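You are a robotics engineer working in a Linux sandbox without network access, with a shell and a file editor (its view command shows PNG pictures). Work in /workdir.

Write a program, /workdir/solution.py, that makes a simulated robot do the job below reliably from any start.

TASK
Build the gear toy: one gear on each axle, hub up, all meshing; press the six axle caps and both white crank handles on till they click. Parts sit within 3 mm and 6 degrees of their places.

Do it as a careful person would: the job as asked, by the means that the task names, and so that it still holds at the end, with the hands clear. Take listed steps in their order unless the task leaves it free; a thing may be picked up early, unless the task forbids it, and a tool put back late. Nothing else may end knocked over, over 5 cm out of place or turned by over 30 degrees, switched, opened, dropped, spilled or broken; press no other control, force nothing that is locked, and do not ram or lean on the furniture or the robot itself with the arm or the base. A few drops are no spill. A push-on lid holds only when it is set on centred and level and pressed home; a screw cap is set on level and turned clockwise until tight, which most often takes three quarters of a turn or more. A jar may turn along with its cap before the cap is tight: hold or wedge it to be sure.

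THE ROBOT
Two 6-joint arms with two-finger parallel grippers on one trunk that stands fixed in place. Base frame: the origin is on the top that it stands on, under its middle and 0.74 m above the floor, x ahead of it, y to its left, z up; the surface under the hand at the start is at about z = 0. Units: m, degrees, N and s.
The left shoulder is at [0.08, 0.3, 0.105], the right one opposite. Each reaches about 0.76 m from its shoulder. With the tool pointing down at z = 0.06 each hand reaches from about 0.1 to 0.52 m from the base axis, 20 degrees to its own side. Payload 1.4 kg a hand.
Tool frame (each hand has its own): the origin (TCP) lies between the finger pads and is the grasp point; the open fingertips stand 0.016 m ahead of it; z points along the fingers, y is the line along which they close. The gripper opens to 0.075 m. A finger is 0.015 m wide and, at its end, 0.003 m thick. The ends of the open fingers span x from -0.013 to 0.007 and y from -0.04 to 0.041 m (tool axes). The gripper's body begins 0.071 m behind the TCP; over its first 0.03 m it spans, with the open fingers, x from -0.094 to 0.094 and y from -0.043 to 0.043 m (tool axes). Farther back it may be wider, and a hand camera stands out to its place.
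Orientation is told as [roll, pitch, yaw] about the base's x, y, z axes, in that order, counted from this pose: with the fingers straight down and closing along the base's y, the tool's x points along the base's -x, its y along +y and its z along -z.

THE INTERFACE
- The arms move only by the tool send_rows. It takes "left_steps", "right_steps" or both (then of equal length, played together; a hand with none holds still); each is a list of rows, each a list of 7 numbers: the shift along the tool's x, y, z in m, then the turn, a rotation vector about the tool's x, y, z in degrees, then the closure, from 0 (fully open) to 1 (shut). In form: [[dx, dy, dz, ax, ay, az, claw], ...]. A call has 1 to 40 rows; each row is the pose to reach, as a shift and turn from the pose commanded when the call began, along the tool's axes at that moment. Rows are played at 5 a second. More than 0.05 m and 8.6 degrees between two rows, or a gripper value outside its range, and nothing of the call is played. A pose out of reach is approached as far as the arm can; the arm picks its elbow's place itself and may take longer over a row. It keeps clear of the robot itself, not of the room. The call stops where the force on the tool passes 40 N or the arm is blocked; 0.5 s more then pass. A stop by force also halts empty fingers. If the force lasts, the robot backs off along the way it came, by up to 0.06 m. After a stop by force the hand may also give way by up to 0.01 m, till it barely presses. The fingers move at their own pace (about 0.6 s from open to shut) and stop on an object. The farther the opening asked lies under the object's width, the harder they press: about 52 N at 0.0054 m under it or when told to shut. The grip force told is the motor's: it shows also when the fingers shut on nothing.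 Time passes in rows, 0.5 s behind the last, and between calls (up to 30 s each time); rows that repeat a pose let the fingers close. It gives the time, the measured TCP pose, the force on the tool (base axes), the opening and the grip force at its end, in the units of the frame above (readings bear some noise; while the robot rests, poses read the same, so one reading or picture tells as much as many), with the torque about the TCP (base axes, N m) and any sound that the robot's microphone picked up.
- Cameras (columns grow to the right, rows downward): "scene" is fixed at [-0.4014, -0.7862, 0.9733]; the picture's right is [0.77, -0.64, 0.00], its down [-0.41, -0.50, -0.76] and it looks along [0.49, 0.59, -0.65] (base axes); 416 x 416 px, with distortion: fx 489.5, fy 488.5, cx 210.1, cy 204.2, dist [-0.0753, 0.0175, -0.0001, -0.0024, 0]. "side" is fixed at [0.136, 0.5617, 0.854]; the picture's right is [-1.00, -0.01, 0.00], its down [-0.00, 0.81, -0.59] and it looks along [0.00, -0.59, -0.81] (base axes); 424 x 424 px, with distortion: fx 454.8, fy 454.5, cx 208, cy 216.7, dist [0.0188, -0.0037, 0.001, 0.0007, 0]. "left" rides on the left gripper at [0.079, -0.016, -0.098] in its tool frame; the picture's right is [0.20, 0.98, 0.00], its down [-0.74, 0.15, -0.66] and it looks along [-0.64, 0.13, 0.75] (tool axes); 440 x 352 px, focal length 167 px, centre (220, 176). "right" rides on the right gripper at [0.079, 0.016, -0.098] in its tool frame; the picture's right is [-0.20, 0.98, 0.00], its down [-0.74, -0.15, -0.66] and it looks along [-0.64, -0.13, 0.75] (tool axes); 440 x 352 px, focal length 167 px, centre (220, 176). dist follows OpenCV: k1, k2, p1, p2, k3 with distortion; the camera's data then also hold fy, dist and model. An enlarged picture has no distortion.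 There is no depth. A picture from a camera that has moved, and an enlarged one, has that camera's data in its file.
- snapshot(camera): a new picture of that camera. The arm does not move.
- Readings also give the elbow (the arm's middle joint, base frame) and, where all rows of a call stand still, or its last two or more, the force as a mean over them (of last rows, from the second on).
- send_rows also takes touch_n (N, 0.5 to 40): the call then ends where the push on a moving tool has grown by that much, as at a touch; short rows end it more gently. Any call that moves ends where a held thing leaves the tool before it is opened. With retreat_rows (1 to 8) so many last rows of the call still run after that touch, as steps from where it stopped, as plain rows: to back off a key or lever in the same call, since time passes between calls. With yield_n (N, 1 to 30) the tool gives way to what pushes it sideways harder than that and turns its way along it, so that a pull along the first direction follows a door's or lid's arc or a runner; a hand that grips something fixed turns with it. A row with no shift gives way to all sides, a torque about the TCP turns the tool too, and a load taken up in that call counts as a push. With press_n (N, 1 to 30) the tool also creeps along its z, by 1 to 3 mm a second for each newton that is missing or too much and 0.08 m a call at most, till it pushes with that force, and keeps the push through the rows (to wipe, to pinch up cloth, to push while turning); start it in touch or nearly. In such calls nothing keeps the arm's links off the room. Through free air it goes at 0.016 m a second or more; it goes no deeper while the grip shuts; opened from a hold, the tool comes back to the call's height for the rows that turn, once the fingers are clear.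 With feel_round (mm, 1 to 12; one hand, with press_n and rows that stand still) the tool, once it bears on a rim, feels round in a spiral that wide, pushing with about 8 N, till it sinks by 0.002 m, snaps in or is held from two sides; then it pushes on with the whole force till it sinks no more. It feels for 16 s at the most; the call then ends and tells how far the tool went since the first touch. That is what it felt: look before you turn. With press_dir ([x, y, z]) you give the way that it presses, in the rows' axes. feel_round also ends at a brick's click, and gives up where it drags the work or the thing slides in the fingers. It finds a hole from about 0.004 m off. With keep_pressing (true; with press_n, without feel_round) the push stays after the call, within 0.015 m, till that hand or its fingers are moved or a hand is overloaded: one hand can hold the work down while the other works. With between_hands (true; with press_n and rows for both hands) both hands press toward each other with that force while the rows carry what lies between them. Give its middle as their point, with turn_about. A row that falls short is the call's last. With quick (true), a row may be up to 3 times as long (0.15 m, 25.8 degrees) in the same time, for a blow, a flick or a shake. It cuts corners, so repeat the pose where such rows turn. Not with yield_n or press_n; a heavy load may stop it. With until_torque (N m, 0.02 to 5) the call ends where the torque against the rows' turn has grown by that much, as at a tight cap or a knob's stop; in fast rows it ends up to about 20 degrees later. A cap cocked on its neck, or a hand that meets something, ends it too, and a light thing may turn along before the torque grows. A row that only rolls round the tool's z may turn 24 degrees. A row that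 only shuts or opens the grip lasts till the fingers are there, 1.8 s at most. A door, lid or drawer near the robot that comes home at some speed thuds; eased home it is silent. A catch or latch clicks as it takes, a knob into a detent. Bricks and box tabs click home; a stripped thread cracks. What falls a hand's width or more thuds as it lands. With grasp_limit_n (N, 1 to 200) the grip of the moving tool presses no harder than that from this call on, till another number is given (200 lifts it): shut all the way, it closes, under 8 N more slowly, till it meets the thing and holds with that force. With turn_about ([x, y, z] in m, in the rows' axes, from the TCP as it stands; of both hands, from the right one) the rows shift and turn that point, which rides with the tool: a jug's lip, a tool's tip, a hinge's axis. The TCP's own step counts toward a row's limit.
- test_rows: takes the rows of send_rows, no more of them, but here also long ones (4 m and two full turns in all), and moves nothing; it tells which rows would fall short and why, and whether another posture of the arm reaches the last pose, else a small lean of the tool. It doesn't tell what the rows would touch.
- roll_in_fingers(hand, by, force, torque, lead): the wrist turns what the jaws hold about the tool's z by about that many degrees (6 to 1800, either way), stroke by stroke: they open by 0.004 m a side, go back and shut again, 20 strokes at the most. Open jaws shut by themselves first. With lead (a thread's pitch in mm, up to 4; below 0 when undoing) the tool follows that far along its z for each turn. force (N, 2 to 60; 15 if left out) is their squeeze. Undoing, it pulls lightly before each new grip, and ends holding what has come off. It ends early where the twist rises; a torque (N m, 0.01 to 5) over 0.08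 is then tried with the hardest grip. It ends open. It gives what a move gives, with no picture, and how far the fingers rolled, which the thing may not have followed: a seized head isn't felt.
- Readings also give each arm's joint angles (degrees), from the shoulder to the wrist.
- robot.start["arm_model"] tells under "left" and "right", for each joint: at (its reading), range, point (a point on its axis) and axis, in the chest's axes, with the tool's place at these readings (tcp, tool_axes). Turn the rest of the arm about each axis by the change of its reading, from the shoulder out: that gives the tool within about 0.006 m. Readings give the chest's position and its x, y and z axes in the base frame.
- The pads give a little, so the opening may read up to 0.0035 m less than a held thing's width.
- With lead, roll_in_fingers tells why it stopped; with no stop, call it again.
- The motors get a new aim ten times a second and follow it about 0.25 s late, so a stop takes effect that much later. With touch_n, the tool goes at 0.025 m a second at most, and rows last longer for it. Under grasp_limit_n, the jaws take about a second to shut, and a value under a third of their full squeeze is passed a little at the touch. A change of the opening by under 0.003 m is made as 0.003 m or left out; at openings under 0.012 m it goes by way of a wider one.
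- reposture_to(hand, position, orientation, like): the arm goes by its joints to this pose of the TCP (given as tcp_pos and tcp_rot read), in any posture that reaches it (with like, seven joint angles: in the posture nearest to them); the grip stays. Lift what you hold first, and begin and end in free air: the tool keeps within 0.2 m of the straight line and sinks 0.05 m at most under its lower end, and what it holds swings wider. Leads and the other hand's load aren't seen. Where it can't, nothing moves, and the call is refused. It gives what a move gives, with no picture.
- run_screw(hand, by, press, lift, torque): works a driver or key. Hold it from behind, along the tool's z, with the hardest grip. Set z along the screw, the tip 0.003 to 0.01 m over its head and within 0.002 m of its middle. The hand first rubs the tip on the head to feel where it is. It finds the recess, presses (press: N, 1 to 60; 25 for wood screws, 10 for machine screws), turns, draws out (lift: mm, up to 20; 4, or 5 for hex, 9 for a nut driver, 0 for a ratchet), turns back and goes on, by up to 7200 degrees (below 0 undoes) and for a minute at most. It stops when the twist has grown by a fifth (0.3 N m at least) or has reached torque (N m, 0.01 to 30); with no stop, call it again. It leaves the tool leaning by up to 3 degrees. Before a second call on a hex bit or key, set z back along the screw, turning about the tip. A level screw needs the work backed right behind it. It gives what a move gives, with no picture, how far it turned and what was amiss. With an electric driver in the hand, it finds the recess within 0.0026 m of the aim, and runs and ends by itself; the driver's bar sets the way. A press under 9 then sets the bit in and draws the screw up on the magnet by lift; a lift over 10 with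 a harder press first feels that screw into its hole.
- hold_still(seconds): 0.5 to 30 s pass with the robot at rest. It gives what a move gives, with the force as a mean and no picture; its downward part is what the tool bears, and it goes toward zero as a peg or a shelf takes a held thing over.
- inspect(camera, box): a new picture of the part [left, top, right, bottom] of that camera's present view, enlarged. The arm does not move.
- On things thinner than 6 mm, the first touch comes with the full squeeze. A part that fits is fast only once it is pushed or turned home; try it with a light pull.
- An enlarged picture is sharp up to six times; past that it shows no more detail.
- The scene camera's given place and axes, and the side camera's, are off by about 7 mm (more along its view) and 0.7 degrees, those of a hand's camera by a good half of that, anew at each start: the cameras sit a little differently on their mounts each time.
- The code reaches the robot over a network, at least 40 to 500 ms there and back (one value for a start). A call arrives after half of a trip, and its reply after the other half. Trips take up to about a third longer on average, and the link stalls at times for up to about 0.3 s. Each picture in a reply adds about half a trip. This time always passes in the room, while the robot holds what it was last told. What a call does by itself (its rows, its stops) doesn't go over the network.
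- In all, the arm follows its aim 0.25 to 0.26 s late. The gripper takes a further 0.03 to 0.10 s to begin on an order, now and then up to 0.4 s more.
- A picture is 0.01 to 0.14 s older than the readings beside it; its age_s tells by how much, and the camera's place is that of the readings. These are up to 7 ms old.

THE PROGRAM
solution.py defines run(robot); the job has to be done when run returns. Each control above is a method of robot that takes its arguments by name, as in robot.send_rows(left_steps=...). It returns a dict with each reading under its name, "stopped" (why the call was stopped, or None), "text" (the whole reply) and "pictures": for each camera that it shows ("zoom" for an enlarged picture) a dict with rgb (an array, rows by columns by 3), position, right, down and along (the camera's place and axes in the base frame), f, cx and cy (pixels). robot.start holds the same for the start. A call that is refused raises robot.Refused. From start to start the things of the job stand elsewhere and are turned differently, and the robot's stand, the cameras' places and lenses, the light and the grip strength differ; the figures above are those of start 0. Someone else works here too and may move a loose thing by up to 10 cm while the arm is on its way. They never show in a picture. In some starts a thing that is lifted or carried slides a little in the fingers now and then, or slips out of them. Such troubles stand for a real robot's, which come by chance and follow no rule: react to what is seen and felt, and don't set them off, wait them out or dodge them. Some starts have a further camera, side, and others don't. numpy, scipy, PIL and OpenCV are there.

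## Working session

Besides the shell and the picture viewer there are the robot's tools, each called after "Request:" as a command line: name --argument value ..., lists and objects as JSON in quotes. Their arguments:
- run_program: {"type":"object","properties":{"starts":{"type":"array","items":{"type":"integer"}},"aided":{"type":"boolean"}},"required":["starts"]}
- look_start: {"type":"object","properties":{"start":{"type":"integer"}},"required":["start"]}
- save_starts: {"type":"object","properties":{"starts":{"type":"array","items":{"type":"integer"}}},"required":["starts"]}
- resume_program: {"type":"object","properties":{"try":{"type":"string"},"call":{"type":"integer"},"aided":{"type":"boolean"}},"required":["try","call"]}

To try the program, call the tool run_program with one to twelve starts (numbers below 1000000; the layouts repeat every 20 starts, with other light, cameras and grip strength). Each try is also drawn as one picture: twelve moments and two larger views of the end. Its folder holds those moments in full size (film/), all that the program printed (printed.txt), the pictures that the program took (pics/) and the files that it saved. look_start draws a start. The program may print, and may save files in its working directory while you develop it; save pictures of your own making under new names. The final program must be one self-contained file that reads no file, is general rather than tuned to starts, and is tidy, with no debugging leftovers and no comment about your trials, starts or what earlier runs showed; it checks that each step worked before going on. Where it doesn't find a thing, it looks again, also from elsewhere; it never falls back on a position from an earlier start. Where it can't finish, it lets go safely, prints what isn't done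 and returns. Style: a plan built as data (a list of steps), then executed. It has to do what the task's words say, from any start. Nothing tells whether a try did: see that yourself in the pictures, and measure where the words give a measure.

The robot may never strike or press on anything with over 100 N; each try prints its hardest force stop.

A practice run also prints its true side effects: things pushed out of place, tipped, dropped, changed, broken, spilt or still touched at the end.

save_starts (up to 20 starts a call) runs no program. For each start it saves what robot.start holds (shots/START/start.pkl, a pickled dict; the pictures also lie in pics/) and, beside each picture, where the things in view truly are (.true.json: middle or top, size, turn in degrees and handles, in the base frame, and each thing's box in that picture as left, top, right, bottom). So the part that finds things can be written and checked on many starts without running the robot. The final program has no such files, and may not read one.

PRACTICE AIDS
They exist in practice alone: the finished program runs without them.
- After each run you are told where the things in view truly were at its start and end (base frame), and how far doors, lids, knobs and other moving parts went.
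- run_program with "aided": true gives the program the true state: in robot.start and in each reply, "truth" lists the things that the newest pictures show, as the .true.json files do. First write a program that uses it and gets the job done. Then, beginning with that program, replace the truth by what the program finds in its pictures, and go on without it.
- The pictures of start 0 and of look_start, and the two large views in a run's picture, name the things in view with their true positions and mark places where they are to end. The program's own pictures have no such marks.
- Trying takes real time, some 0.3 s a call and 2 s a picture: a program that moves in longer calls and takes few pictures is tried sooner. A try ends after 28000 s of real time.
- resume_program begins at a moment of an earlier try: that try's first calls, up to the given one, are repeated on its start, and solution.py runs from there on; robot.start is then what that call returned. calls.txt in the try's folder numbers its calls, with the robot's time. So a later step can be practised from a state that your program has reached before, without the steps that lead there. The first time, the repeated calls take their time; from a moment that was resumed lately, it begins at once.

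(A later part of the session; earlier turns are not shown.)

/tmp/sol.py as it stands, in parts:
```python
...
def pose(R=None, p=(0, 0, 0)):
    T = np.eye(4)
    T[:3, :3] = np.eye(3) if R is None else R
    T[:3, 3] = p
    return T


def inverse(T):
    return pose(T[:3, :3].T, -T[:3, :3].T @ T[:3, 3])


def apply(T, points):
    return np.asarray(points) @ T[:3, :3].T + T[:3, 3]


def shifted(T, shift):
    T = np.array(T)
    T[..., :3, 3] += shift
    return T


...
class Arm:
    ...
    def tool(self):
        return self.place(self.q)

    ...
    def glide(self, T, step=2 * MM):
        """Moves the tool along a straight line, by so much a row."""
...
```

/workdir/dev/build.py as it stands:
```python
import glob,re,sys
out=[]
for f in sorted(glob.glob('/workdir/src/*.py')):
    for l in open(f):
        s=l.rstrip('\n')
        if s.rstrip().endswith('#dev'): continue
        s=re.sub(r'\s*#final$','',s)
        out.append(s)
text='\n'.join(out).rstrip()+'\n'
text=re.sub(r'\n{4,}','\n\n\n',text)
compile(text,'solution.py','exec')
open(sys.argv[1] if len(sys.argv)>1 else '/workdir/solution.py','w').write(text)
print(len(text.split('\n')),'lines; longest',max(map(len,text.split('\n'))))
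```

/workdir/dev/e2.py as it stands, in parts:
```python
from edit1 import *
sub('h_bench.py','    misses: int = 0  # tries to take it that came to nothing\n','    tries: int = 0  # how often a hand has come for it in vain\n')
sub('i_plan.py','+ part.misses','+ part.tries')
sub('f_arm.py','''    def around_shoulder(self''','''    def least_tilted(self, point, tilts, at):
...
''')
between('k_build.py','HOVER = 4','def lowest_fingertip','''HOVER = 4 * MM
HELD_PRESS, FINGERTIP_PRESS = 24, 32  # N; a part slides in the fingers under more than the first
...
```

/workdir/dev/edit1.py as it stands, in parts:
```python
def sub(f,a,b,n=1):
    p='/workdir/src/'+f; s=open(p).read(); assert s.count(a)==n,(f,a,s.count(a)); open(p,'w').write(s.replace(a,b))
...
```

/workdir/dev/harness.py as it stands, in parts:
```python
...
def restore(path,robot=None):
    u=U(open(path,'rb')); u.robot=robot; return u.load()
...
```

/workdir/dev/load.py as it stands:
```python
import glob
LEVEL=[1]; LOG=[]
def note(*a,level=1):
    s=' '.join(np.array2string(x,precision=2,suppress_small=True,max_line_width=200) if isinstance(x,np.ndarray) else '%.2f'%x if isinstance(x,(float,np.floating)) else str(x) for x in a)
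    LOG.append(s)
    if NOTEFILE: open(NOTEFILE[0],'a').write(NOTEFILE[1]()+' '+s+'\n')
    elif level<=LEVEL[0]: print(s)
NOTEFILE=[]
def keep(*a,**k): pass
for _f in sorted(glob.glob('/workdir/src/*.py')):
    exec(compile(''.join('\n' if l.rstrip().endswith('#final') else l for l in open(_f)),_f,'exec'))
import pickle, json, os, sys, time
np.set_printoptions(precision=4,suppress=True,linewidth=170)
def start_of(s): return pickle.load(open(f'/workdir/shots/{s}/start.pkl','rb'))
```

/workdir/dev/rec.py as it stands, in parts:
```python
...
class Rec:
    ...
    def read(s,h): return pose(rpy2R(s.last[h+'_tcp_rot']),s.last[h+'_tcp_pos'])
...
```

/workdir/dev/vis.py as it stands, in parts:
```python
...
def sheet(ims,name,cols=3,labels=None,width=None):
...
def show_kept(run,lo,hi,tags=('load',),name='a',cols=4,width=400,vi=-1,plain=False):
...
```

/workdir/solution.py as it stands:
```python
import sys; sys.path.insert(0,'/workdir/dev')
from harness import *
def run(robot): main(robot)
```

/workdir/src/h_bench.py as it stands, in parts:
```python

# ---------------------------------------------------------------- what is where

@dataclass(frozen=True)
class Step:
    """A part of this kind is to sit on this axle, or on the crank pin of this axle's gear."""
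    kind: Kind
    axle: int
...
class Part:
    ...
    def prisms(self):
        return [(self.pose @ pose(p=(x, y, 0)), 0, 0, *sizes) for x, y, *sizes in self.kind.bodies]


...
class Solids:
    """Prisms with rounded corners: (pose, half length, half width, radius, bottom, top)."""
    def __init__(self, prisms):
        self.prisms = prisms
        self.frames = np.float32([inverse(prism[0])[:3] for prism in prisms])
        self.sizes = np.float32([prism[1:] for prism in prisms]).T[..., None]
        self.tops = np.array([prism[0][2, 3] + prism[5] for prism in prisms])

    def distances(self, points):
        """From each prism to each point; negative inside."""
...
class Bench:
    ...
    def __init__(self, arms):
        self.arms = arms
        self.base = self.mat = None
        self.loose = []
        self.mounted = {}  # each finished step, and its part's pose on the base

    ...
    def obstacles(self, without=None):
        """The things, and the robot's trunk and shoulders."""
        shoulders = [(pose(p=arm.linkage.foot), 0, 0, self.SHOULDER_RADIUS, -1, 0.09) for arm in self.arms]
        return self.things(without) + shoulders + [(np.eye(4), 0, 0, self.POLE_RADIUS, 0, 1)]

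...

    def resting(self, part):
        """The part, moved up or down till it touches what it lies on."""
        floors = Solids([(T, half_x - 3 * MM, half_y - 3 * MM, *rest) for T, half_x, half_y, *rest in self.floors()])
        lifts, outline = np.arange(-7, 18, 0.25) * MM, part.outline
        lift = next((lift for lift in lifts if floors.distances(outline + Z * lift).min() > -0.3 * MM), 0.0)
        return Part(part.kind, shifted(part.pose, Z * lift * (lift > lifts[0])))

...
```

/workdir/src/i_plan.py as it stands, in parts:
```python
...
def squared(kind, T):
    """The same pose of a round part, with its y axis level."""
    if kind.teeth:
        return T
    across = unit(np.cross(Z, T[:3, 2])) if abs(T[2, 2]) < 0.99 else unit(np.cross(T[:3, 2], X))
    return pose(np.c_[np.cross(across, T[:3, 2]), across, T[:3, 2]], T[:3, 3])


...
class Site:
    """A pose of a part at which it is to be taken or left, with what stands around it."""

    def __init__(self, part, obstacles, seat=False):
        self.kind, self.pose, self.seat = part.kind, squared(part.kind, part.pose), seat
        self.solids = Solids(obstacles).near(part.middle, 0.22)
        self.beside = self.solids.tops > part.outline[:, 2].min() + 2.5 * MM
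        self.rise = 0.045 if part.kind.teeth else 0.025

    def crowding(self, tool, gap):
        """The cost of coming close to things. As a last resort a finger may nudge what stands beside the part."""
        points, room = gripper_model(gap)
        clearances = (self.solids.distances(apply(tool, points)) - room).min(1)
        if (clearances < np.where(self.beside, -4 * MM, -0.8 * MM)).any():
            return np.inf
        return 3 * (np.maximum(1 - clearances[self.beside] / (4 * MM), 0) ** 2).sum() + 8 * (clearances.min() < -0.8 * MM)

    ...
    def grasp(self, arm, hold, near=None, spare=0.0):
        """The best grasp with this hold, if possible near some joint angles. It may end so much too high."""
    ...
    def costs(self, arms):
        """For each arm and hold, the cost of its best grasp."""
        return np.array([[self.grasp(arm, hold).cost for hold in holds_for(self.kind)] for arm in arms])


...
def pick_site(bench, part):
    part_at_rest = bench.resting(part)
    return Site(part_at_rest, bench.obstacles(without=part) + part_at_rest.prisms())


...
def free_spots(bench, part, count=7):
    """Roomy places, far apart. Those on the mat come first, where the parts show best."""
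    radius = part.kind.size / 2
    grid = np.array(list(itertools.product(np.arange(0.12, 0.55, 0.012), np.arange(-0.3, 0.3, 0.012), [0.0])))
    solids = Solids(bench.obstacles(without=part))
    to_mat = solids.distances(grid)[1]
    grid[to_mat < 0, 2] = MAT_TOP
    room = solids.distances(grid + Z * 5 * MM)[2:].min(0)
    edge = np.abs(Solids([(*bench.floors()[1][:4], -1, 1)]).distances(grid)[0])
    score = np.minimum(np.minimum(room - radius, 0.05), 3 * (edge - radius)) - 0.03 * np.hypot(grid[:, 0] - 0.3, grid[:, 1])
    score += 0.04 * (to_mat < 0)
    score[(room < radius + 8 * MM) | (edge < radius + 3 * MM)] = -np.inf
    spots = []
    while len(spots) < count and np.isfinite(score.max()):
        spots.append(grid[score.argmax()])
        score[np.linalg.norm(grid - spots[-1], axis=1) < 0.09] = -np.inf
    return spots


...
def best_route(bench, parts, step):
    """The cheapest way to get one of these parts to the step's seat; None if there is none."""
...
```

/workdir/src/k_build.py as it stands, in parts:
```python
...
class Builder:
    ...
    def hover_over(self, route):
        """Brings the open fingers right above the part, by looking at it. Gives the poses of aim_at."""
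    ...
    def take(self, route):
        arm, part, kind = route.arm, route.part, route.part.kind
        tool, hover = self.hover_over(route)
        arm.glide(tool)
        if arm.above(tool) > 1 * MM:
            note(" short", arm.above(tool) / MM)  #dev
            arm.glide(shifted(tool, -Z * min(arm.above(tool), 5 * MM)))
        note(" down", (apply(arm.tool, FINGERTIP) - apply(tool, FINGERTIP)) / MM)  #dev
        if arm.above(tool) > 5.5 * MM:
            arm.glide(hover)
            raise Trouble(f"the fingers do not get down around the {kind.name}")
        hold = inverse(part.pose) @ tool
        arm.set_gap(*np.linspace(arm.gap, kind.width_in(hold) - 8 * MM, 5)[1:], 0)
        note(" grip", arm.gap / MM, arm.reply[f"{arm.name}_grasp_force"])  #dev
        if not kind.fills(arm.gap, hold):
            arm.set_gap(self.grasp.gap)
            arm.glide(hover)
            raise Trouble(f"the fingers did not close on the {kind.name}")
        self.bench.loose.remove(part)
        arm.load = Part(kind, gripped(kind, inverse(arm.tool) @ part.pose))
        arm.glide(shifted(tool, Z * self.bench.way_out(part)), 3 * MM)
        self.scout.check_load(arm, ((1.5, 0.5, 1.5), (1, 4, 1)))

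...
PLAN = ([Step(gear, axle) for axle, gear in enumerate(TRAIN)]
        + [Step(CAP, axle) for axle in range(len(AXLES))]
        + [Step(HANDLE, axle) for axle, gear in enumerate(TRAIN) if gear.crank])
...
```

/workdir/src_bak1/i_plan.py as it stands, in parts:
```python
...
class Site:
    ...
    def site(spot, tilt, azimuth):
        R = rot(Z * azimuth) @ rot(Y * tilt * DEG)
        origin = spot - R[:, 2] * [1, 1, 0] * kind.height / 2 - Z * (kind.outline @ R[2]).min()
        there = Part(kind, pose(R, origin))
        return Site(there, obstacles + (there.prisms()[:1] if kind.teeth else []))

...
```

```bash
cd /workdir; ls runs/017_start35 runs/017_start35/ck; ls runs/017_start35/kept | tail -12; ls runs/016_start15/ck; grep -n -E "route crank| take | short| down|TROUBLE" runs/016_start15/notes.txt | tail -24 | cut -c1-220
```

```text
runs/017_start35:
calls.txt
ck
film
film.png
kept
notes.txt
pics
printed.txt
solution.py

runs/017_start35/ck:
0062_calibrated.pkl
0169_step0.pkl
0207_step1.pkl
0240_step2.pkl
0283_step3.pkl
0333_step4.pkl
0367_step5.pkl
0409_step6.pkl
0444_step7.pkl
0485_step8.pkl
0522_step9.pkl
0607_step10.pkl
0766_step11.pkl
0871_step12.pkl
0943_step13.pkl
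1621_end.pkl
1534_examine.pkl
1540_none.pkl
1549_examine.pkl
1556_examine.pkl
1563_examine.pkl
1568_examine.pkl
1572_examine.pkl
1585_examine.pkl
1592_examine.pkl
1606_examine.pkl
1612_examine.pkl
1617_examine.pkl
0062_calibrated.pkl
0232_step0.pkl
0267_step1.pkl
0303_step2.pkl
0345_step3.pkl
0379_step4.pkl
0412_step5.pkl
0447_step6.pkl
0482_step7.pkl
0518_step8.pkl
0553_step9.pkl
0655_step10.pkl
0755_step11.pkl
0857_step12.pkl
0926_step13.pkl
1068_end.pkl
638: 935  1521  take right [-21.31   7.91 -34.97] 4.49 51.00 tool z [ 0.44  0.31 -0.84] cost 1.08 sag 4.00
644: 941  1531  take right [-5.17 -5.53 -2.25] 72.93 18.50 tool z [ 0.03  0.59 -0.81] cost 20.40 sag 0.75
650: 949  1548  take right [ 0.37 -0.31  3.06] 0.46 18.50 tool z [ 0.04  0.59 -0.81] cost 18.73 sag 0.25
651: 950  1552  short 9.95
652: 951  1554  down [-0.34  1.46  9.86]
653: 952  1557 TROUBLE crank handle at axle 6 the fingers do not get down around the crank handle
654: 954  1562 route crank handle at axle 6 [32.09 29.41] direct [ inf 51.3] from [531.4  -29.48   6.69] [-0.06 -1.    0.02]
657: 960  1579  take right [ 30.36   3.49 -43.62] 5.94 18.50 tool z [ 0.03  0.48 -0.88] cost 20.15 sag 1.25
663: 967  1591  take right [-0.99  1.81  0.94] 0.26 18.50 tool z [ 0.03  0.48 -0.88] cost 23.01 sag 1.25
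669: 972  1600  take right [1.95 1.02 0.54] 0.11 18.50 tool z [ 0.03  0.48 -0.88] cost 22.27 sag 1.25
674: 976  1606  take right [ 2.09  1.02 -1.55] 0.19 18.50 tool z [ 0.03  0.48 -0.88] cost 22.55 sag 1.25
679: 980  1613  take right [ 1.15  0.66 -0.82] 0.31 18.50 tool z [ 0.03  0.48 -0.88] cost 22.65 sag 1.25
680: 981  1618  short 5.86
681: 982  1619  down [3.68 1.46 3.32]
691: 997  1649 route crank handle at axle 6 [ inf 8.04] direct [  inf 28.06] from [ 253.44 -236.14   17.21] [ 0.72 -0.7   0.02]
694:1003  1661  take right [  7.11   5.17 -15.84] 4.25 22.00 tool z [-0.42  0.41 -0.81] cost 2.38 sag -1.50
700:1008  1670  take right [ 0.56  0.46 -0.41] 0.51 22.00 tool z [-0.42  0.41 -0.81] cost 2.15 sag -1.25
701:1009  1674  down [ 0.19 -0.31  0.21]
711:1026  1710 route crank handle at axle 6 [ 0.53 16.06] direct [ 0.53 16.06] from [254.63  17.1   32.01] [0.07 0.08 0.99]
713:1034  1724  take left [ -0.38   7.17 -23.67] 11.98 22.00 tool z [ 0.08 -0.1  -0.99] cost 0.72 sag -1.50
716:1037  1728  take left [ 0.49 -2.2   1.09] 0.19 22.00 tool z [ 0.08 -0.1  -0.99] cost 0.51 sag -1.00
719:1040  1732  take left [-0.3  -0.46 -0.01] 0.14 22.00 tool z [ 0.08 -0.1  -0.99] cost 0.52 sag -1.00
720:1041  1737  short 1.23
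721:1042  1738  down [0.5  0.36 0.14]
```

```bash
cd /workdir/dev; cat > t62.py <<'E'
from vis import *
ims,L=show_kept('017_start35',943,1030,('examine',),name=None)
sheet(ims[:6],'a',3,L[:6],width=420)
E
python t62.py; grep -n -E "route crank| take | short| down|TROUBLE" ../runs/017_start35/notes.txt | awk -F'[: ]+' '$2>=943 || $3>=943' | head -16 | cut -c1-200
```

```text
499: 713   983  take left [-27.88  -0.45 -26.24] 3.39 27.20 tool z [ 0.54 -0.45 -0.71] cost 1.96 sag -1.75
502: 716   986  take left [ 0.64 -2.19 -1.42] 0.38 27.20 tool z [ 0.54 -0.45 -0.71] cost 1.79 sag -0.75
505: 719   989  take left [-0.24 -0.56 -0.48] 0.22 27.20 tool z [ 0.54 -0.45 -0.71] cost 1.83 sag -0.50
506: 720   993  down [0.64 0.67 0.54]
516: 741  1024  take left [ -6.02   0.79 -16.24] 4.00 27.20 tool z [ 0.11 -0.06 -0.99] cost 0.57 sag -2.00
519: 744  1027  take left [-0.18 -0.38  0.15] 0.19 27.20 tool z [ 0.11 -0.06 -0.99] cost 0.48 sag -1.50
520: 745  1031  down [ 0.38  0.02 -0.6 ]
542: 772  1075  take left [-3.8   0.65 -7.2 ] 10.20 27.20 tool z [-0.15  0.38 -0.91] cost 1.31 sag -0.25
545: 775  1078  take left [-1.64 -1.49  1.12] 0.66 27.20 tool z [-0.15  0.38 -0.91] cost 1.15 sag -1.75
548: 778  1081  take left [-0.02  0.23  0.01] 1.62 27.20 tool z [-0.16  0.39 -0.91] cost 1.15 sag -1.50
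549: 779  1084  short 1.08
550: 780  1085  down [-0.06  0.73  0.37]
562: 805  1138  take right [  2.98   0.69 -14.31] 12.07 27.20 tool z [-0.37  0.34 -0.86] cost 2.17 sag -5.25
565: 808  1141  take right [ 1.02 -1.78  0.57] 0.28 27.20 tool z [-0.38  0.35 -0.86] cost 1.92 sag -3.75
568: 811  1144  take right [-0.15 -0.71  1.16] 0.31 27.20 tool z [-0.38  0.35 -0.86] cost 1.88 sag -4.50
569: 812  1148  short 1.39
```

View /workdir/view/a.png

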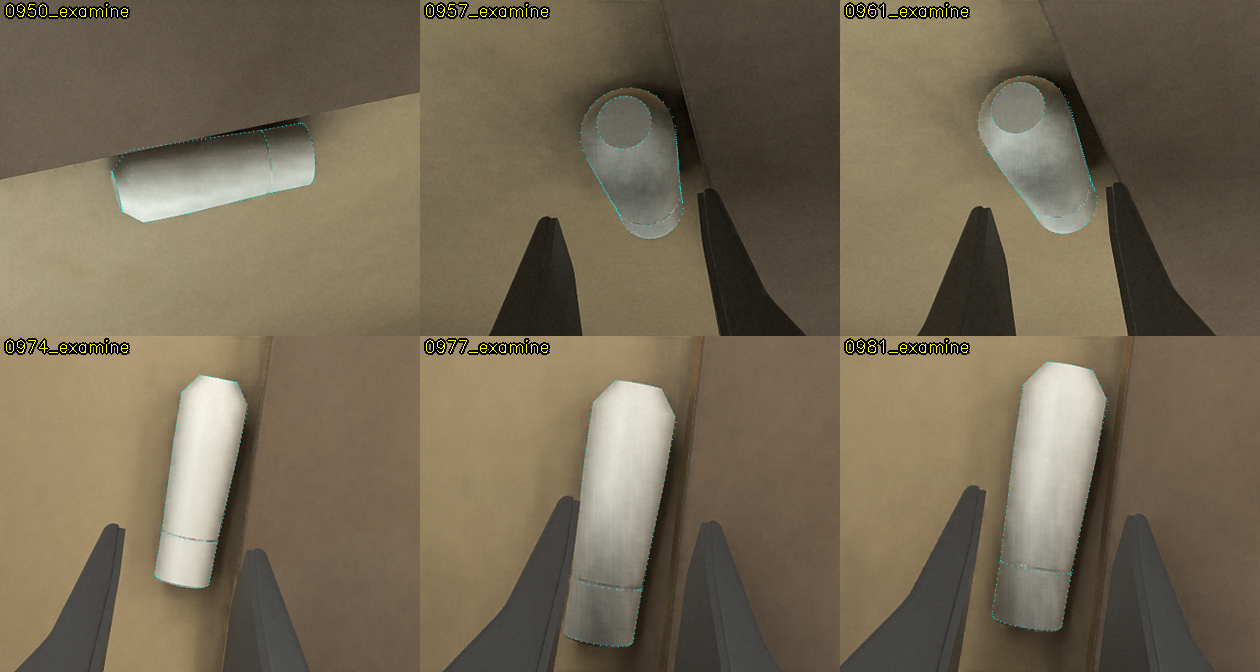

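```bash
cd /workdir; cp -r src src_bak4; cd dev; cat > e62.py <<'E'
from edit1 import *
sub('h_bench.py','''    def resting(self, part):
        """The part, moved up or down till it touches what it lies on."""
        floors = Solids([(T, half_x - 3 * MM, half_y - 3 * MM, *rest) for T, half_x, half_y, *rest in self.floors()])
''','''    def way_off_mat(self, part):
        """The direction away from the mat, if a small part lies on the table close by its edge; else zero."""
        middle = apply(inverse(self.mat), part.middle)
        beyond = np.abs(middle[:2]) - np.array(MAT_SIZE[:2]) * MM / 2
        by_the_edge = not part.kind.teeth and middle[2] < 2.5 * MM and -2 * MM < beyond.max() < part.kind.radius + 12 * MM
        return self.mat[:3, beyond.argmax()] * np.sign(middle[beyond.argmax()]) * by_the_edge

    def resting(self, part):
        """The part, moved up or down till it touches what it lies on."""
        slabs = self.floors()[:1 if self.way_off_mat(part).any() else None]
        floors = Solids([(T, half_x - 3 * MM, half_y - 3 * MM, *rest) for T, half_x, half_y, *rest in slabs])
''')
sub('i_plan.py','''    def __init__(self, part, obstacles, seat=False):
        self.kind, self.pose, self.seat = part.kind, squared(part.kind, part.pose), seat
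''','''    def __init__(self, part, obstacles, seat=False, off_mat=(0, 0, 0)):
        self.kind, self.pose, self.seat, self.off_mat = part.kind, squared(part.kind, part.pose), seat, np.array(off_mat)
''')
sub('i_plan.py','''    def crowding(self, tool, gap):
''','''    def shove(self, tool):
        """How far the open fingers have to push the part from the mat's edge, so that both get down beside it."""
        return self.off_mat * 14 * MM * (abs(tool[:3, 1] @ self.off_mat) > 0.7)

    def crowding(self, tool, gap):
''')
sub('i_plan.py','''        clearances = (self.solids.distances(apply(tool, points)) - room).min(1)
''','''        clearances = (self.solids.distances(apply(tool, points)) - room).min(1)
        if self.shove(tool).any():
            clearances[MAT] = 0
''')
sub('i_plan.py','''    return Site(part_at_rest, bench.obstacles(without=part) + part_at_rest.prisms())
''','''    return Site(part_at_rest, bench.obstacles(without=part) + part_at_rest.prisms(), off_mat=bench.way_off_mat(part))
''')
sub('i_plan.py','''    to_mat = solids.distances(grid)[1]
''','''    to_mat = solids.distances(grid)[MAT]
''')
sub('i_plan.py','''    room = solids.distances(grid + Z * 5 * MM)[2:].min(0)
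    edge = np.abs(Solids([(*bench.floors()[1][:4], -1, 1)]).distances(grid)[0])
''','''    room = solids.distances(grid + Z * 5 * MM)[MAT + 1:].min(0)
    edge = np.abs(Solids([(*bench.floors()[MAT][:4], -1, 1)]).distances(grid)[0])
''')
sub('h_bench.py','''# ---------------------------------------------------------------- what is where

''','''# ---------------------------------------------------------------- what is where

MAT = 1  # the mat's place in the lists of floors, things and obstacles


''')
sub('h_bench.py','''self.floors()[:1 if self''','''self.floors()[:MAT if self''')
sub('k_build.py','''        tool, hover = self.hover_over(route)
        arm.glide(tool)
''','''        tool, hover = self.hover_over(route)
        shove = self.grasp.site.shove(tool)
        if shove.any():
            arm.glide(shifted(tool, Z * (MAT_TOP - 1.5 * MM)))
            tool, hover, part.pose = (shifted(T, shove) for T in (tool, hover, part.pose))
            arm.glide(shifted(tool, Z * (MAT_TOP - 1.5 * MM)), 1.5 * MM)
            note(" shove", (apply(arm.tool, FINGERTIP) - apply(tool, FINGERTIP)) / MM)  #dev
        arm.glide(tool)
''')
E
cat edit1.py; python e62.py; cat > t63.py <<'E'
from vis import *
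import harness,load
for run in ('017_start35','016_start15','016_start9'):
    for st in (12,13):
        sc=harness.restore(sorted(glob.glob(f'/workdir/runs/{run}/ck/*step{st}.pkl'))[-1]); b=sc.bench
        for p in [p for p in b.loose if p.kind is HANDLE]:
            print(run,st,p.middle/MM,p.pose[:3,2].round(2),b.way_off_mat(p).round(2))
            if b.way_off_mat(p).any():
                s=pick_site(b,p); c=s.costs(b.arms); print('   ',np.sort(c[0])[:3],np.sort(c[1])[:3],c[:,-2:].ravel())
                r=best_route(b,[p],PLAN[st])
E
python t63.py
```

```text
def sub(f,a,b,n=1):
    p='/workdir/src/'+f; s=open(p).read(); assert s.count(a)==n,(f,a,s.count(a)); open(p,'w').write(s.replace(a,b))
def between(f,a,b,new):
    p='/workdir/src/'+f; s=open(p).read(); assert s.count(a)==1,(f,a,s.count(a)); i=s.index(a); j=s.index(b,i+1) if b else len(s); open(p,'w').write(s[:i]+new+s[j:])
017_start35 12 [529.8018 -31.1069   6.2186] [ 0.22 -0.95 -0.22] [ 1. -0.  0.]
    [3.2262 3.229  3.3866] [0.5146 3.2268 3.2809] [   inf    inf    inf 0.5146]
route crank handle at axle 3 [15.2  12.23] direct [  inf 50.86] from [529.8  -31.11   6.22] [ 0.22 -0.95 -0.22]
017_start35 12 [391.7701 279.5116  15.1783] [-0.87  0.5   0.02] [ 0. -0.  0.]
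017_start35 13 [529.8018 -31.1069   6.2186] [ 0.22 -0.95 -0.22] [ 1. -0.  0.]
    [3.2262 3.229  3.3866] [0.5146 3.2268 3.2809] [   inf    inf    inf 0.5146]
route crank handle at axle 6 [15.57 12.6 ] direct [inf inf] from [529.8  -31.11   6.22] [ 0.22 -0.95 -0.22]
016_start15 12 [530.6353 -32.0187   6.6015] [ 0.23 -0.95 -0.22] [ 1. -0.  0.]
    [3.2191 3.2391 3.4012] [0.5144 3.229  3.2894] [   inf    inf    inf 0.5144]
route crank handle at axle 3 [15.22 12.2 ] direct [  inf 51.01] from [530.64 -32.02   6.6 ] [ 0.23 -0.95 -0.22]
016_start15 12 [393.3287 278.9153  14.8725] [-0.87  0.5   0.02] [ 0. -0.  0.]
016_start15 13 [530.6353 -32.0187   6.6015] [ 0.23 -0.95 -0.22] [ 1. -0.  0.]
    [3.2191 3.2391 3.4012] [0.5144 3.229  3.2894] [   inf    inf    inf 0.5144]
route crank handle at axle 6 [15.61 12.63] direct [inf inf] from [530.64 -32.02   6.6 ] [ 0.23 -0.95 -0.22]
016_start9 12 [ 466.7099 -231.4225   14.448 ] [-1.    0.05  0.03] [0. 0. 0.]
016_start9 12 [480.7477 -91.7016   5.736 ] [-0.09 -1.    0.02] [1. 0. 0.]
    [inf inf inf] [0.1504 3.1968 3.2176] [   inf    inf    inf 0.1504]
route crank handle at axle 3 [  inf 11.84] direct [  inf 39.86] from [480.75 -91.7    5.74] [-0.09 -1.    0.02]
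016_start9 13 [480.7477 -91.7016   5.736 ] [-0.09 -1.    0.02] [1. 0. 0.]
    [inf inf inf] [0.1504 3.1968 3.2176] [   inf    inf    inf 0.1504]
route crank handle at axle 6 [  inf 11.27] direct [  inf 23.28] from [480.75 -91.7    5.74] [-0.09 -1.    0.02]
```

```bash
cd /workdir/dev; python build.py /tmp/x.py; cat > unused.py <<'E'
import ast,re,sys,collections
src=open(sys.argv[1]).read(); t=ast.parse(src)
names=collections.Counter(re.findall(r'[A-Za-z_]\w*',src))
for n in ast.walk(t):
    d=[]
    if isinstance(n,(ast.FunctionDef,ast.ClassDef)): d=[n.name]
    elif isinstance(n,ast.Name) and isinstance(n.ctx,ast.Store): d=[n.id]
    elif isinstance(n,ast.Attribute) and isinstance(n.ctx,ast.Store): d=[n.attr]
    elif isinstance(n,(ast.Import,ast.ImportFrom)): d=[(a.asname or a.name).split('.')[0] for a in n.names]
    for x in d:
        if names[x]<2 and not x.startswith('_'): print('unused',x,n.lineno)
for f in ast.walk(t):
    if isinstance(f,ast.FunctionDef):
        loads={n.id for n in ast.walk(f) if isinstance(n,ast.Name) and isinstance(n.ctx,ast.Load)}
        stores={n.id for n in ast.walk(f) if isinstance(n,ast.Name) and isinstance(n.ctx,ast.Store)}|{a.arg for a in f.args.args}
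        for x in stores-loads-{'_','self'}: print('unused local',f.name,x)
for w in ('note(','keep(','.reply','open(','#dev','#final'):
    for i,l in enumerate(src.split('\n')):
        if w in l: print(w,i+1,l.strip()[:100])
E
python unused.py /tmp/x.py; cat ../src/a_math.py ../src/b_kin.py ../src/g_find.py
```

```text
2209 lines; longest 137
"""Builds the gear toy: six gears on their axles, then the axle caps, then the crank handles."""
import contextlib
import copy
import functools
import itertools
import re
from dataclasses import dataclass

import cv2
import numpy as np
from scipy.optimize import least_squares
from scipy.spatial import ConvexHull

MM = 1e-3
DEG = np.pi / 180
X, Y, Z = np.eye(3)
HANDS = ("left", "right")
TOOL_DOWN = np.diag([-1.0, 1.0, -1.0])


# ---------------------------------------------------------------- rigid motions

def unit(v):
    v = np.asarray(v, float)
    return v / np.maximum(np.linalg.norm(v, axis=-1, keepdims=True), 1e-12)


def rot(vector):
    return cv2.Rodrigues(np.asarray(vector, float).reshape(3, 1))[0]


def rot_vector(R):
    return cv2.Rodrigues(np.ascontiguousarray(R))[0].ravel()


def rot_between(a, b):
    """The smallest rotation that takes the unit vector a to the unit vector b."""
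    axis = np.cross(a, b)
    if np.linalg.norm(axis) < 1e-9:
        return np.eye(3) if a @ b > 0 else rot(np.pi * unit(np.cross(a, X if abs(a[0]) < 0.9 else Y)))
    return rot(unit(axis) * angle_between(a, b))


def angle_between(a, b):
    return np.arctan2(np.linalg.norm(np.cross(a, b)), np.dot(a, b))


def axis_turns(angles):
    """Poses that are turned about z."""
    return np.array([pose(rot(Z * angle)) for angle in angles])


def pose(R=None, p=(0, 0, 0)):
    T = np.eye(4)
    T[:3, :3] = np.eye(3) if R is None else R
    T[:3, 3] = p
    return T


def inverse(T):
    return pose(T[:3, :3].T, -T[:3, :3].T @ T[:3, 3])


def apply(T, points):
    return np.asarray(points) @ T[:3, :3].T + T[:3, 3]


def shifted(T, shift):
    T = np.array(T)
    T[..., :3, 3] += shift
    return T


def turned(T, R, about):
    """T, turned by R about a point."""
    return pose(R @ T[:3, :3], about + R @ (T[:3, 3] - about))


def nudged(T, step):
    """T, shifted by step[:3] and turned about its own origin by step[3:]."""
    return pose(rot(step[3:]) @ T[:3, :3], T[:3, 3] + step[:3])


def difference(A, B):
    """The step for which nudged(B, step) is A."""
    return np.r_[A[:3, 3] - B[:3, 3], rot_vector(A[:3, :3] @ B[:3, :3].T)]


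def wrapped(angle, period=2 * np.pi):
    return (angle + period / 2) % period - period / 2


def heading(v):
    return np.arctan2(v[1], v[0])


def level(angle):
    return np.stack([np.cos(angle), np.sin(angle), np.zeros_like(angle)], -1)


# ---------------------------------------------------------------- arm kinematics

class Linkage:
    """One arm's geometry. All joint angles are zero with the upper arm upright and the tool down."""

    MOVING = (0, 1, 3, 4, 5, 6)
    ZERO = np.array([0, 0, 90, 90, 90, 0]) * DEG
    AXES = np.array([Z, Y, Y, Y, X, Z])
    STRETCHED = -58 * DEG

    def __init__(self, model, chest):
        def listed(key):
            return np.array([model[key][i] for i in self.MOVING], float)

        points, axes = listed("point") + chest, unit(listed("axis"))
        tcp = np.array(model["tcp"]) + chest
        for i, angle in enumerate(self.ZERO - listed("at") * DEG):
            R = rot(axes[i] * angle)
            points[i + 1:] = points[i] + (points[i + 1:] - points[i]) @ R.T
            axes[i + 1:] = axes[i + 1:] @ R.T
            tcp = points[i] + R @ (tcp - points[i])
        signs = np.sign((axes * self.AXES).sum(1))
        self.limits = np.sort((listed("range") * DEG - self.ZERO[:, None]) * signs[:, None], axis=1)
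        self.limits[2, 0] = self.STRETCHED
        wrist = np.array([points[5, 0], points[0, 1], points[4, 2]])
        points[4] = points[5] = wrist
        self.foot = points[0]
        self.links = np.diff(np.vstack([points, tcp]), axis=0) * [1, 0, 1]

    def frames(self, q):
        """The joints' places and axes, and the tool's pose."""
        R, p, places, axes = np.eye(3), self.foot, [], []
        for angle, axis, link in zip(q, self.AXES, self.links):
            places.append(p)
            axes.append(R @ axis)
            R = R @ rot(axis * angle)
            p = p + R @ link
        return np.array(places), np.array(axes), pose(R @ TOOL_DOWN, p)

    def forward(self, q):
        return self.frames(q)[2]

    def jacobian(self, q, point=None):
        places, axes, T = self.frames(q)
        point = T[:3, 3] if point is None else point
        return np.hstack([np.cross(axes, point - places), axes]).T

    def solve(self, T, straightest=-np.inf):
        """The joint angles for tool poses, whatever their limits; the arm is stretched toward what lies too far."""
        R = T[..., :3, :3] @ TOOL_DOWN
        x, y, z = np.moveaxis(T[..., :3, 3] - R @ self.links[5] - self.foot, -1, 0)
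        swing = np.arctan2(y, x)
        c, s = np.cos(swing)[..., None], np.sin(swing)[..., None]
        ahead, aside = c * R[..., 0, :] + s * R[..., 1, :], c * R[..., 1, :] - s * R[..., 0, :]
        pitch = np.arctan2(ahead[..., 2], R[..., 2, 2])
        lean, roll = -np.arcsin(np.clip(aside[..., 2], -1, 1)), np.arctan2(aside[..., 0], aside[..., 1])
        riser, upper, fore, neck = self.links[:4, 2] + 1j * self.links[:4, 0]
        target = z + 1j * np.hypot(x, y) - riser - np.exp(1j * pitch) * neck
        bend = np.arccos(np.clip((abs(target) ** 2 - abs(upper) ** 2 - abs(fore) ** 2) / abs(2 * upper * fore), -1, 1))
        elbow = np.maximum(bend - np.angle(fore / upper), straightest)
        shoulder = np.angle(target / (upper + fore * np.exp(1j * elbow)))
        return np.stack([swing, shoulder, elbow, pitch - shoulder - elbow, lean, roll], -1)

    def margin(self, q):
        """How far the joints are from their nearest limit."""
        return np.minimum(q - self.limits[:, 0], self.limits[:, 1] - q).min(-1)


# ---------------------------------------------------------------- finding things in pictures

BENCH_LOW, BENCH_HIGH = (-0.06, -0.68), (0.76, 0.68)


def bench_plan(view, height):
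    """The view from above, cut down to the part of the bench that it shows."""
    border = np.array(list(itertools.product(*(np.linspace(0, side, 5) for side in view.size))))
    seen = view.on_plane(border, height)[:, :2]
    low, high = np.maximum(seen.min(0), BENCH_LOW), np.minimum(seen.max(0), BENCH_HIGH)
    return Plan(view, height, low, np.maximum(high, low + 0.02))


def base_guesses(marks):
    """Poses of the base that put axles on the most marks. A mark is a point and the axles it may belong to."""
    guesses = []
    for (a, firsts), (b, seconds) in itertools.permutations(marks, 2):
        for i, j in itertools.product(firsts, seconds):
            scale = np.linalg.norm((b - a)[:2]) / max(np.linalg.norm(AXLES[j] - AXLES[i]), 1e-9)
            if i < j and 0.7 < scale < 1.4:
                R = rot(Z * (heading(b - a) - heading(AXLES[j] - AXLES[i])))
                places = a + scale * (AXLES - AXLES[i]) @ R.T
                misses = [np.linalg.norm((places[list(mine)] - p)[:, :2], axis=1).min() for p, mine in marks]
                middle = (a + b) / 2 - R @ (AXLES[i] + AXLES[j]) / 2
                guesses.append((np.exp(-(np.array(misses) / 0.012) ** 2).sum(), pose(R, [*middle[:2], BOARD_LEVEL])))
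    distinct = []
    for _, T in sorted(guesses, key=lambda guess: -guess[0]):
        if len(distinct) < 12 and all(np.abs(apply(T, AXLES) - apply(other, AXLES)).max() > 0.02 for other in distinct):
            distinct.append(T)
    return distinct


def brass_places(view):
    plan = bench_plan(view, BOARD_LEVEL + 6 * MM)
    brass = BRASS.share_in(plan.hsv)
    return plan.peaks(plan.mean(brass, 0, 7 * MM) - plan.mean(brass, 11 * MM, 17 * MM), 0.2, 0.028, 10)


def likely_places(kind, plan):
    """Where the middle of such a part may be."""
    colour = kind.colour.share_in(plan.hsv)
    if kind.teeth:
        score = plan.mean(colour, 0, 0.7 * kind.radius) - plan.mean(colour, 1.25 * kind.radius, 1.6 * kind.radius)
        return plan.peaks(plan.mean(score, 0, 0.4 * kind.radius), 0.4, 1.5 * kind.radius, 3)
    if kind is HANDLE:
        return plan.peaks(plan.mean(colour, 0, 20 * MM) - 1.5 * plan.mean(colour, 32 * MM, 42 * MM), 0.12, 0.025, 5)
    return plan.peaks(plan.roundness(kind.radius - 0.5 * MM) * (plan.mean(colour, 0, 7 * MM) > 0.6), 0.4, 0.014, 8)


def resting_turns(kind):
    """The ways in which such a part may lie."""
    if kind.teeth:
        leanings = [np.eye(3)] + [rot(level(azimuth) * 17 * DEG) for azimuth in np.arange(8) * np.pi / 4]
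        return [R @ rot(Z * 2 * np.pi * k / 5 / kind.teeth) for R in leanings for k in range(5)]
    tilts = {0: 1, 75: 24, 89: 24, 104: 24} if kind is HANDLE else {0: 1, 20: 6, 40: 10, 90: 14, 113: 14, 160: 6, 180: 1}
    return [rot(Z * 2 * np.pi * k / count) @ rot(Y * tilt * DEG) for tilt, count in tilts.items() for k in range(count)]


def reaches_for(view, point, error):
    """Search widths in pixels that narrow down from an error in m."""
    widest = np.clip(error * view.f / np.linalg.norm(point - view.eye), 4, 40)
    return np.geomspace(widest, 3, 2 + int(np.log(widest / 3) / 0.5))


def recognise(kind, view, point, error, others=(), turns=None, tries=4, floor=None):
    """The best pose for such a part with its middle within the error of the point.

    Given the height of the floor that the part rests on, the point only tells the line of sight to it.
    """
    resolution, doubt = kind.size / 65, spread((8, 8, 6), 15)
    edges = EdgeMap(view, point, 0.7 * kind.size + error, resolution)
    sight, trials = unit(point - view.eye), []
    for R in resting_turns(kind) if turns is None else turns:
        rise = 0 if floor is None else floor + R[2, 2] * kind.height / 2 - (kind.outline @ R[2]).min() - point[2]
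        middle = point + sight * rise / min(sight[2], -0.4)
        T = pose(R, middle - R[:, 2] * kind.height / 2)
        score, shift = edges.best_shift(kind.shape, T, error, others)
        ray = edges.view.rays(edges.view.project(middle)[0] + shift)
        normal = Z if ray[2] < -0.4 else sight
        trials.append((score, shifted(T, view.eye + ray * ((middle - view.eye) @ normal) / (ray @ normal) - middle)))
    reaches = reaches_for(view, point, 3.5 * resolution)
    likeliest = {0, len(trials) - 1, *np.argsort([-score for score, _ in trials])[:tries]}
    fits = [fit(kind.shape, trials[k][1], [view], doubt, reaches, others) for k in likeliest]
    best = max(fits, key=merit).pose
    best = with_pin_found(kind, best, view, others) if kind.crank else best
    return fit(kind.shape, best, [view], doubt, (6, 4, 3), others)


def with_pin_found(kind, T, view, others=()):
    """The gear's pose, turned by whole teeth if the picture shows its crank pin elsewhere."""
    def evidence(k):
        place = T @ pose(rot(Z * 2 * np.pi * k / kind.teeth))
        seen = trace(PIN_SHAPE, place, view, [(HUB_SHAPE, place), *others])
        if not len(seen.index):
            return 0.0
        offsets, clear = view.edges_across(seen.pixels, seen.normals, 3)
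        brass = view.shows_colour(apply(place, [(*PIN_AT, z) for z in (15, 17, 19, 21)] * np.full(3, MM)), BRASS)
        return ((clear * np.exp(-0.5 * (offsets / 1.5) ** 2)).max(1) - 0.45 + 0.3 * brass) @ seen.weights

    return T @ pose(rot(Z * 2 * np.pi * max(range(kind.teeth), key=evidence) / kind.teeth))


def laid_flat(found, view, others):
    """A handle's slant is hard to see: it is taken to lie flat unless that fits clearly worse."""
    if abs(found.axis[2]) > 0.35:
        return found
    R = rot_between(found.axis, unit(unit(found.axis * [1, 1, 0]) + Z * 0.025))
    flat = fit(HANDLE.shape, turned(found.pose, R, HANDLE.middle(found.pose)), [view], spread(6, (0.05, 0.05, 15)), (9, 6, 4, 3), others)
    note("  flat", found.share, merit(found), found.axis[2], flat.share, merit(flat), flat.axis[2], level=2)  #dev
    return flat if merit(flat) > 0.85 * merit(found) else found


def likeness(kind, found, view, others=()):
    """How much the picture looks like the part: its edges all round, its plain colour between them. Good is over 0.6."""
    middle, outline = kind.middle(found.pose), apply(found.pose, kind.outline)
    whole = view.uncovered().shows(view.project(outline)[0]).mean() > (0.5 if kind.teeth else 0.85)
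    coloured = view.shows_colour(middle + 0.5 * (outline - middle), SHADED_WHITE if kind is HANDLE else kind.colour) > 0.5
    edges = trace(kind.shape, found.pose, view, others)
    if not whole or not coloured or min(found.support, edges.weights.sum()) < 8:
        return 0.0
    plain = kind.teeth or view.busyness(middle + 0.7 * (outline - middle), edges) < 0.2
    return found.weakest + 0.5 * view.enclosure(middle, edges) if plain else 0.0


def find_mat(views):
    """The mat's pose: first where a darker rectangle of its size fits best, then by its edges."""
    total, count = 0, 0
    for view in views:
        plan = Plan(view, MAT_TOP, BENCH_LOW, BENCH_HIGH)
        shade = cv2.GaussianBlur(np.log(plan.hsv[..., 2] + 0.03), (0, 0), 1.5)
        shown = cv2.erode(np.uint8(plan.shown), None, iterations=4)
        total, count = total + np.clip(np.gradient(shade), -0.04, 0.04) * shown, count + shown
    slopes = np.float32(total / np.maximum(count, 1))
    points, normals, _ = closed_outline(rounded_rectangle(*MAT_SIZE), 3)
    trials = []
    for R in (rot(Z * yaw) for yaw in np.arange(-12, 13, 1.5) * DEG):
        cells = np.round(points @ R[:2, :2].T * MM / Plan.STEP).astype(int)
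        reach = np.abs(cells).max(0)
        score = 0
        for slope, weights in zip(slopes, (normals @ R[:2, :2].T).T):
            kernel = np.zeros(2 * reach + 1, np.float32)
            kernel[tuple((cells + reach).T)] = weights
            score = score + cv2.filter2D(slope, -1, kernel, borderType=cv2.BORDER_CONSTANT)
        trials.append((score.max(), pose(R, plan.points[np.unravel_index(score.argmax(), score.shape)])))
    return fit(MAT_SHAPE, max(trials, key=lambda trial: trial[0])[1], views, spread((5, 5, 1), (0.2, 0.2, 1)), (8, 5, 3))
```

```bash
cd /workdir/dev; python build.py; cp ../solution.py final_018.py
```

```text
2209 lines; longest 137
```

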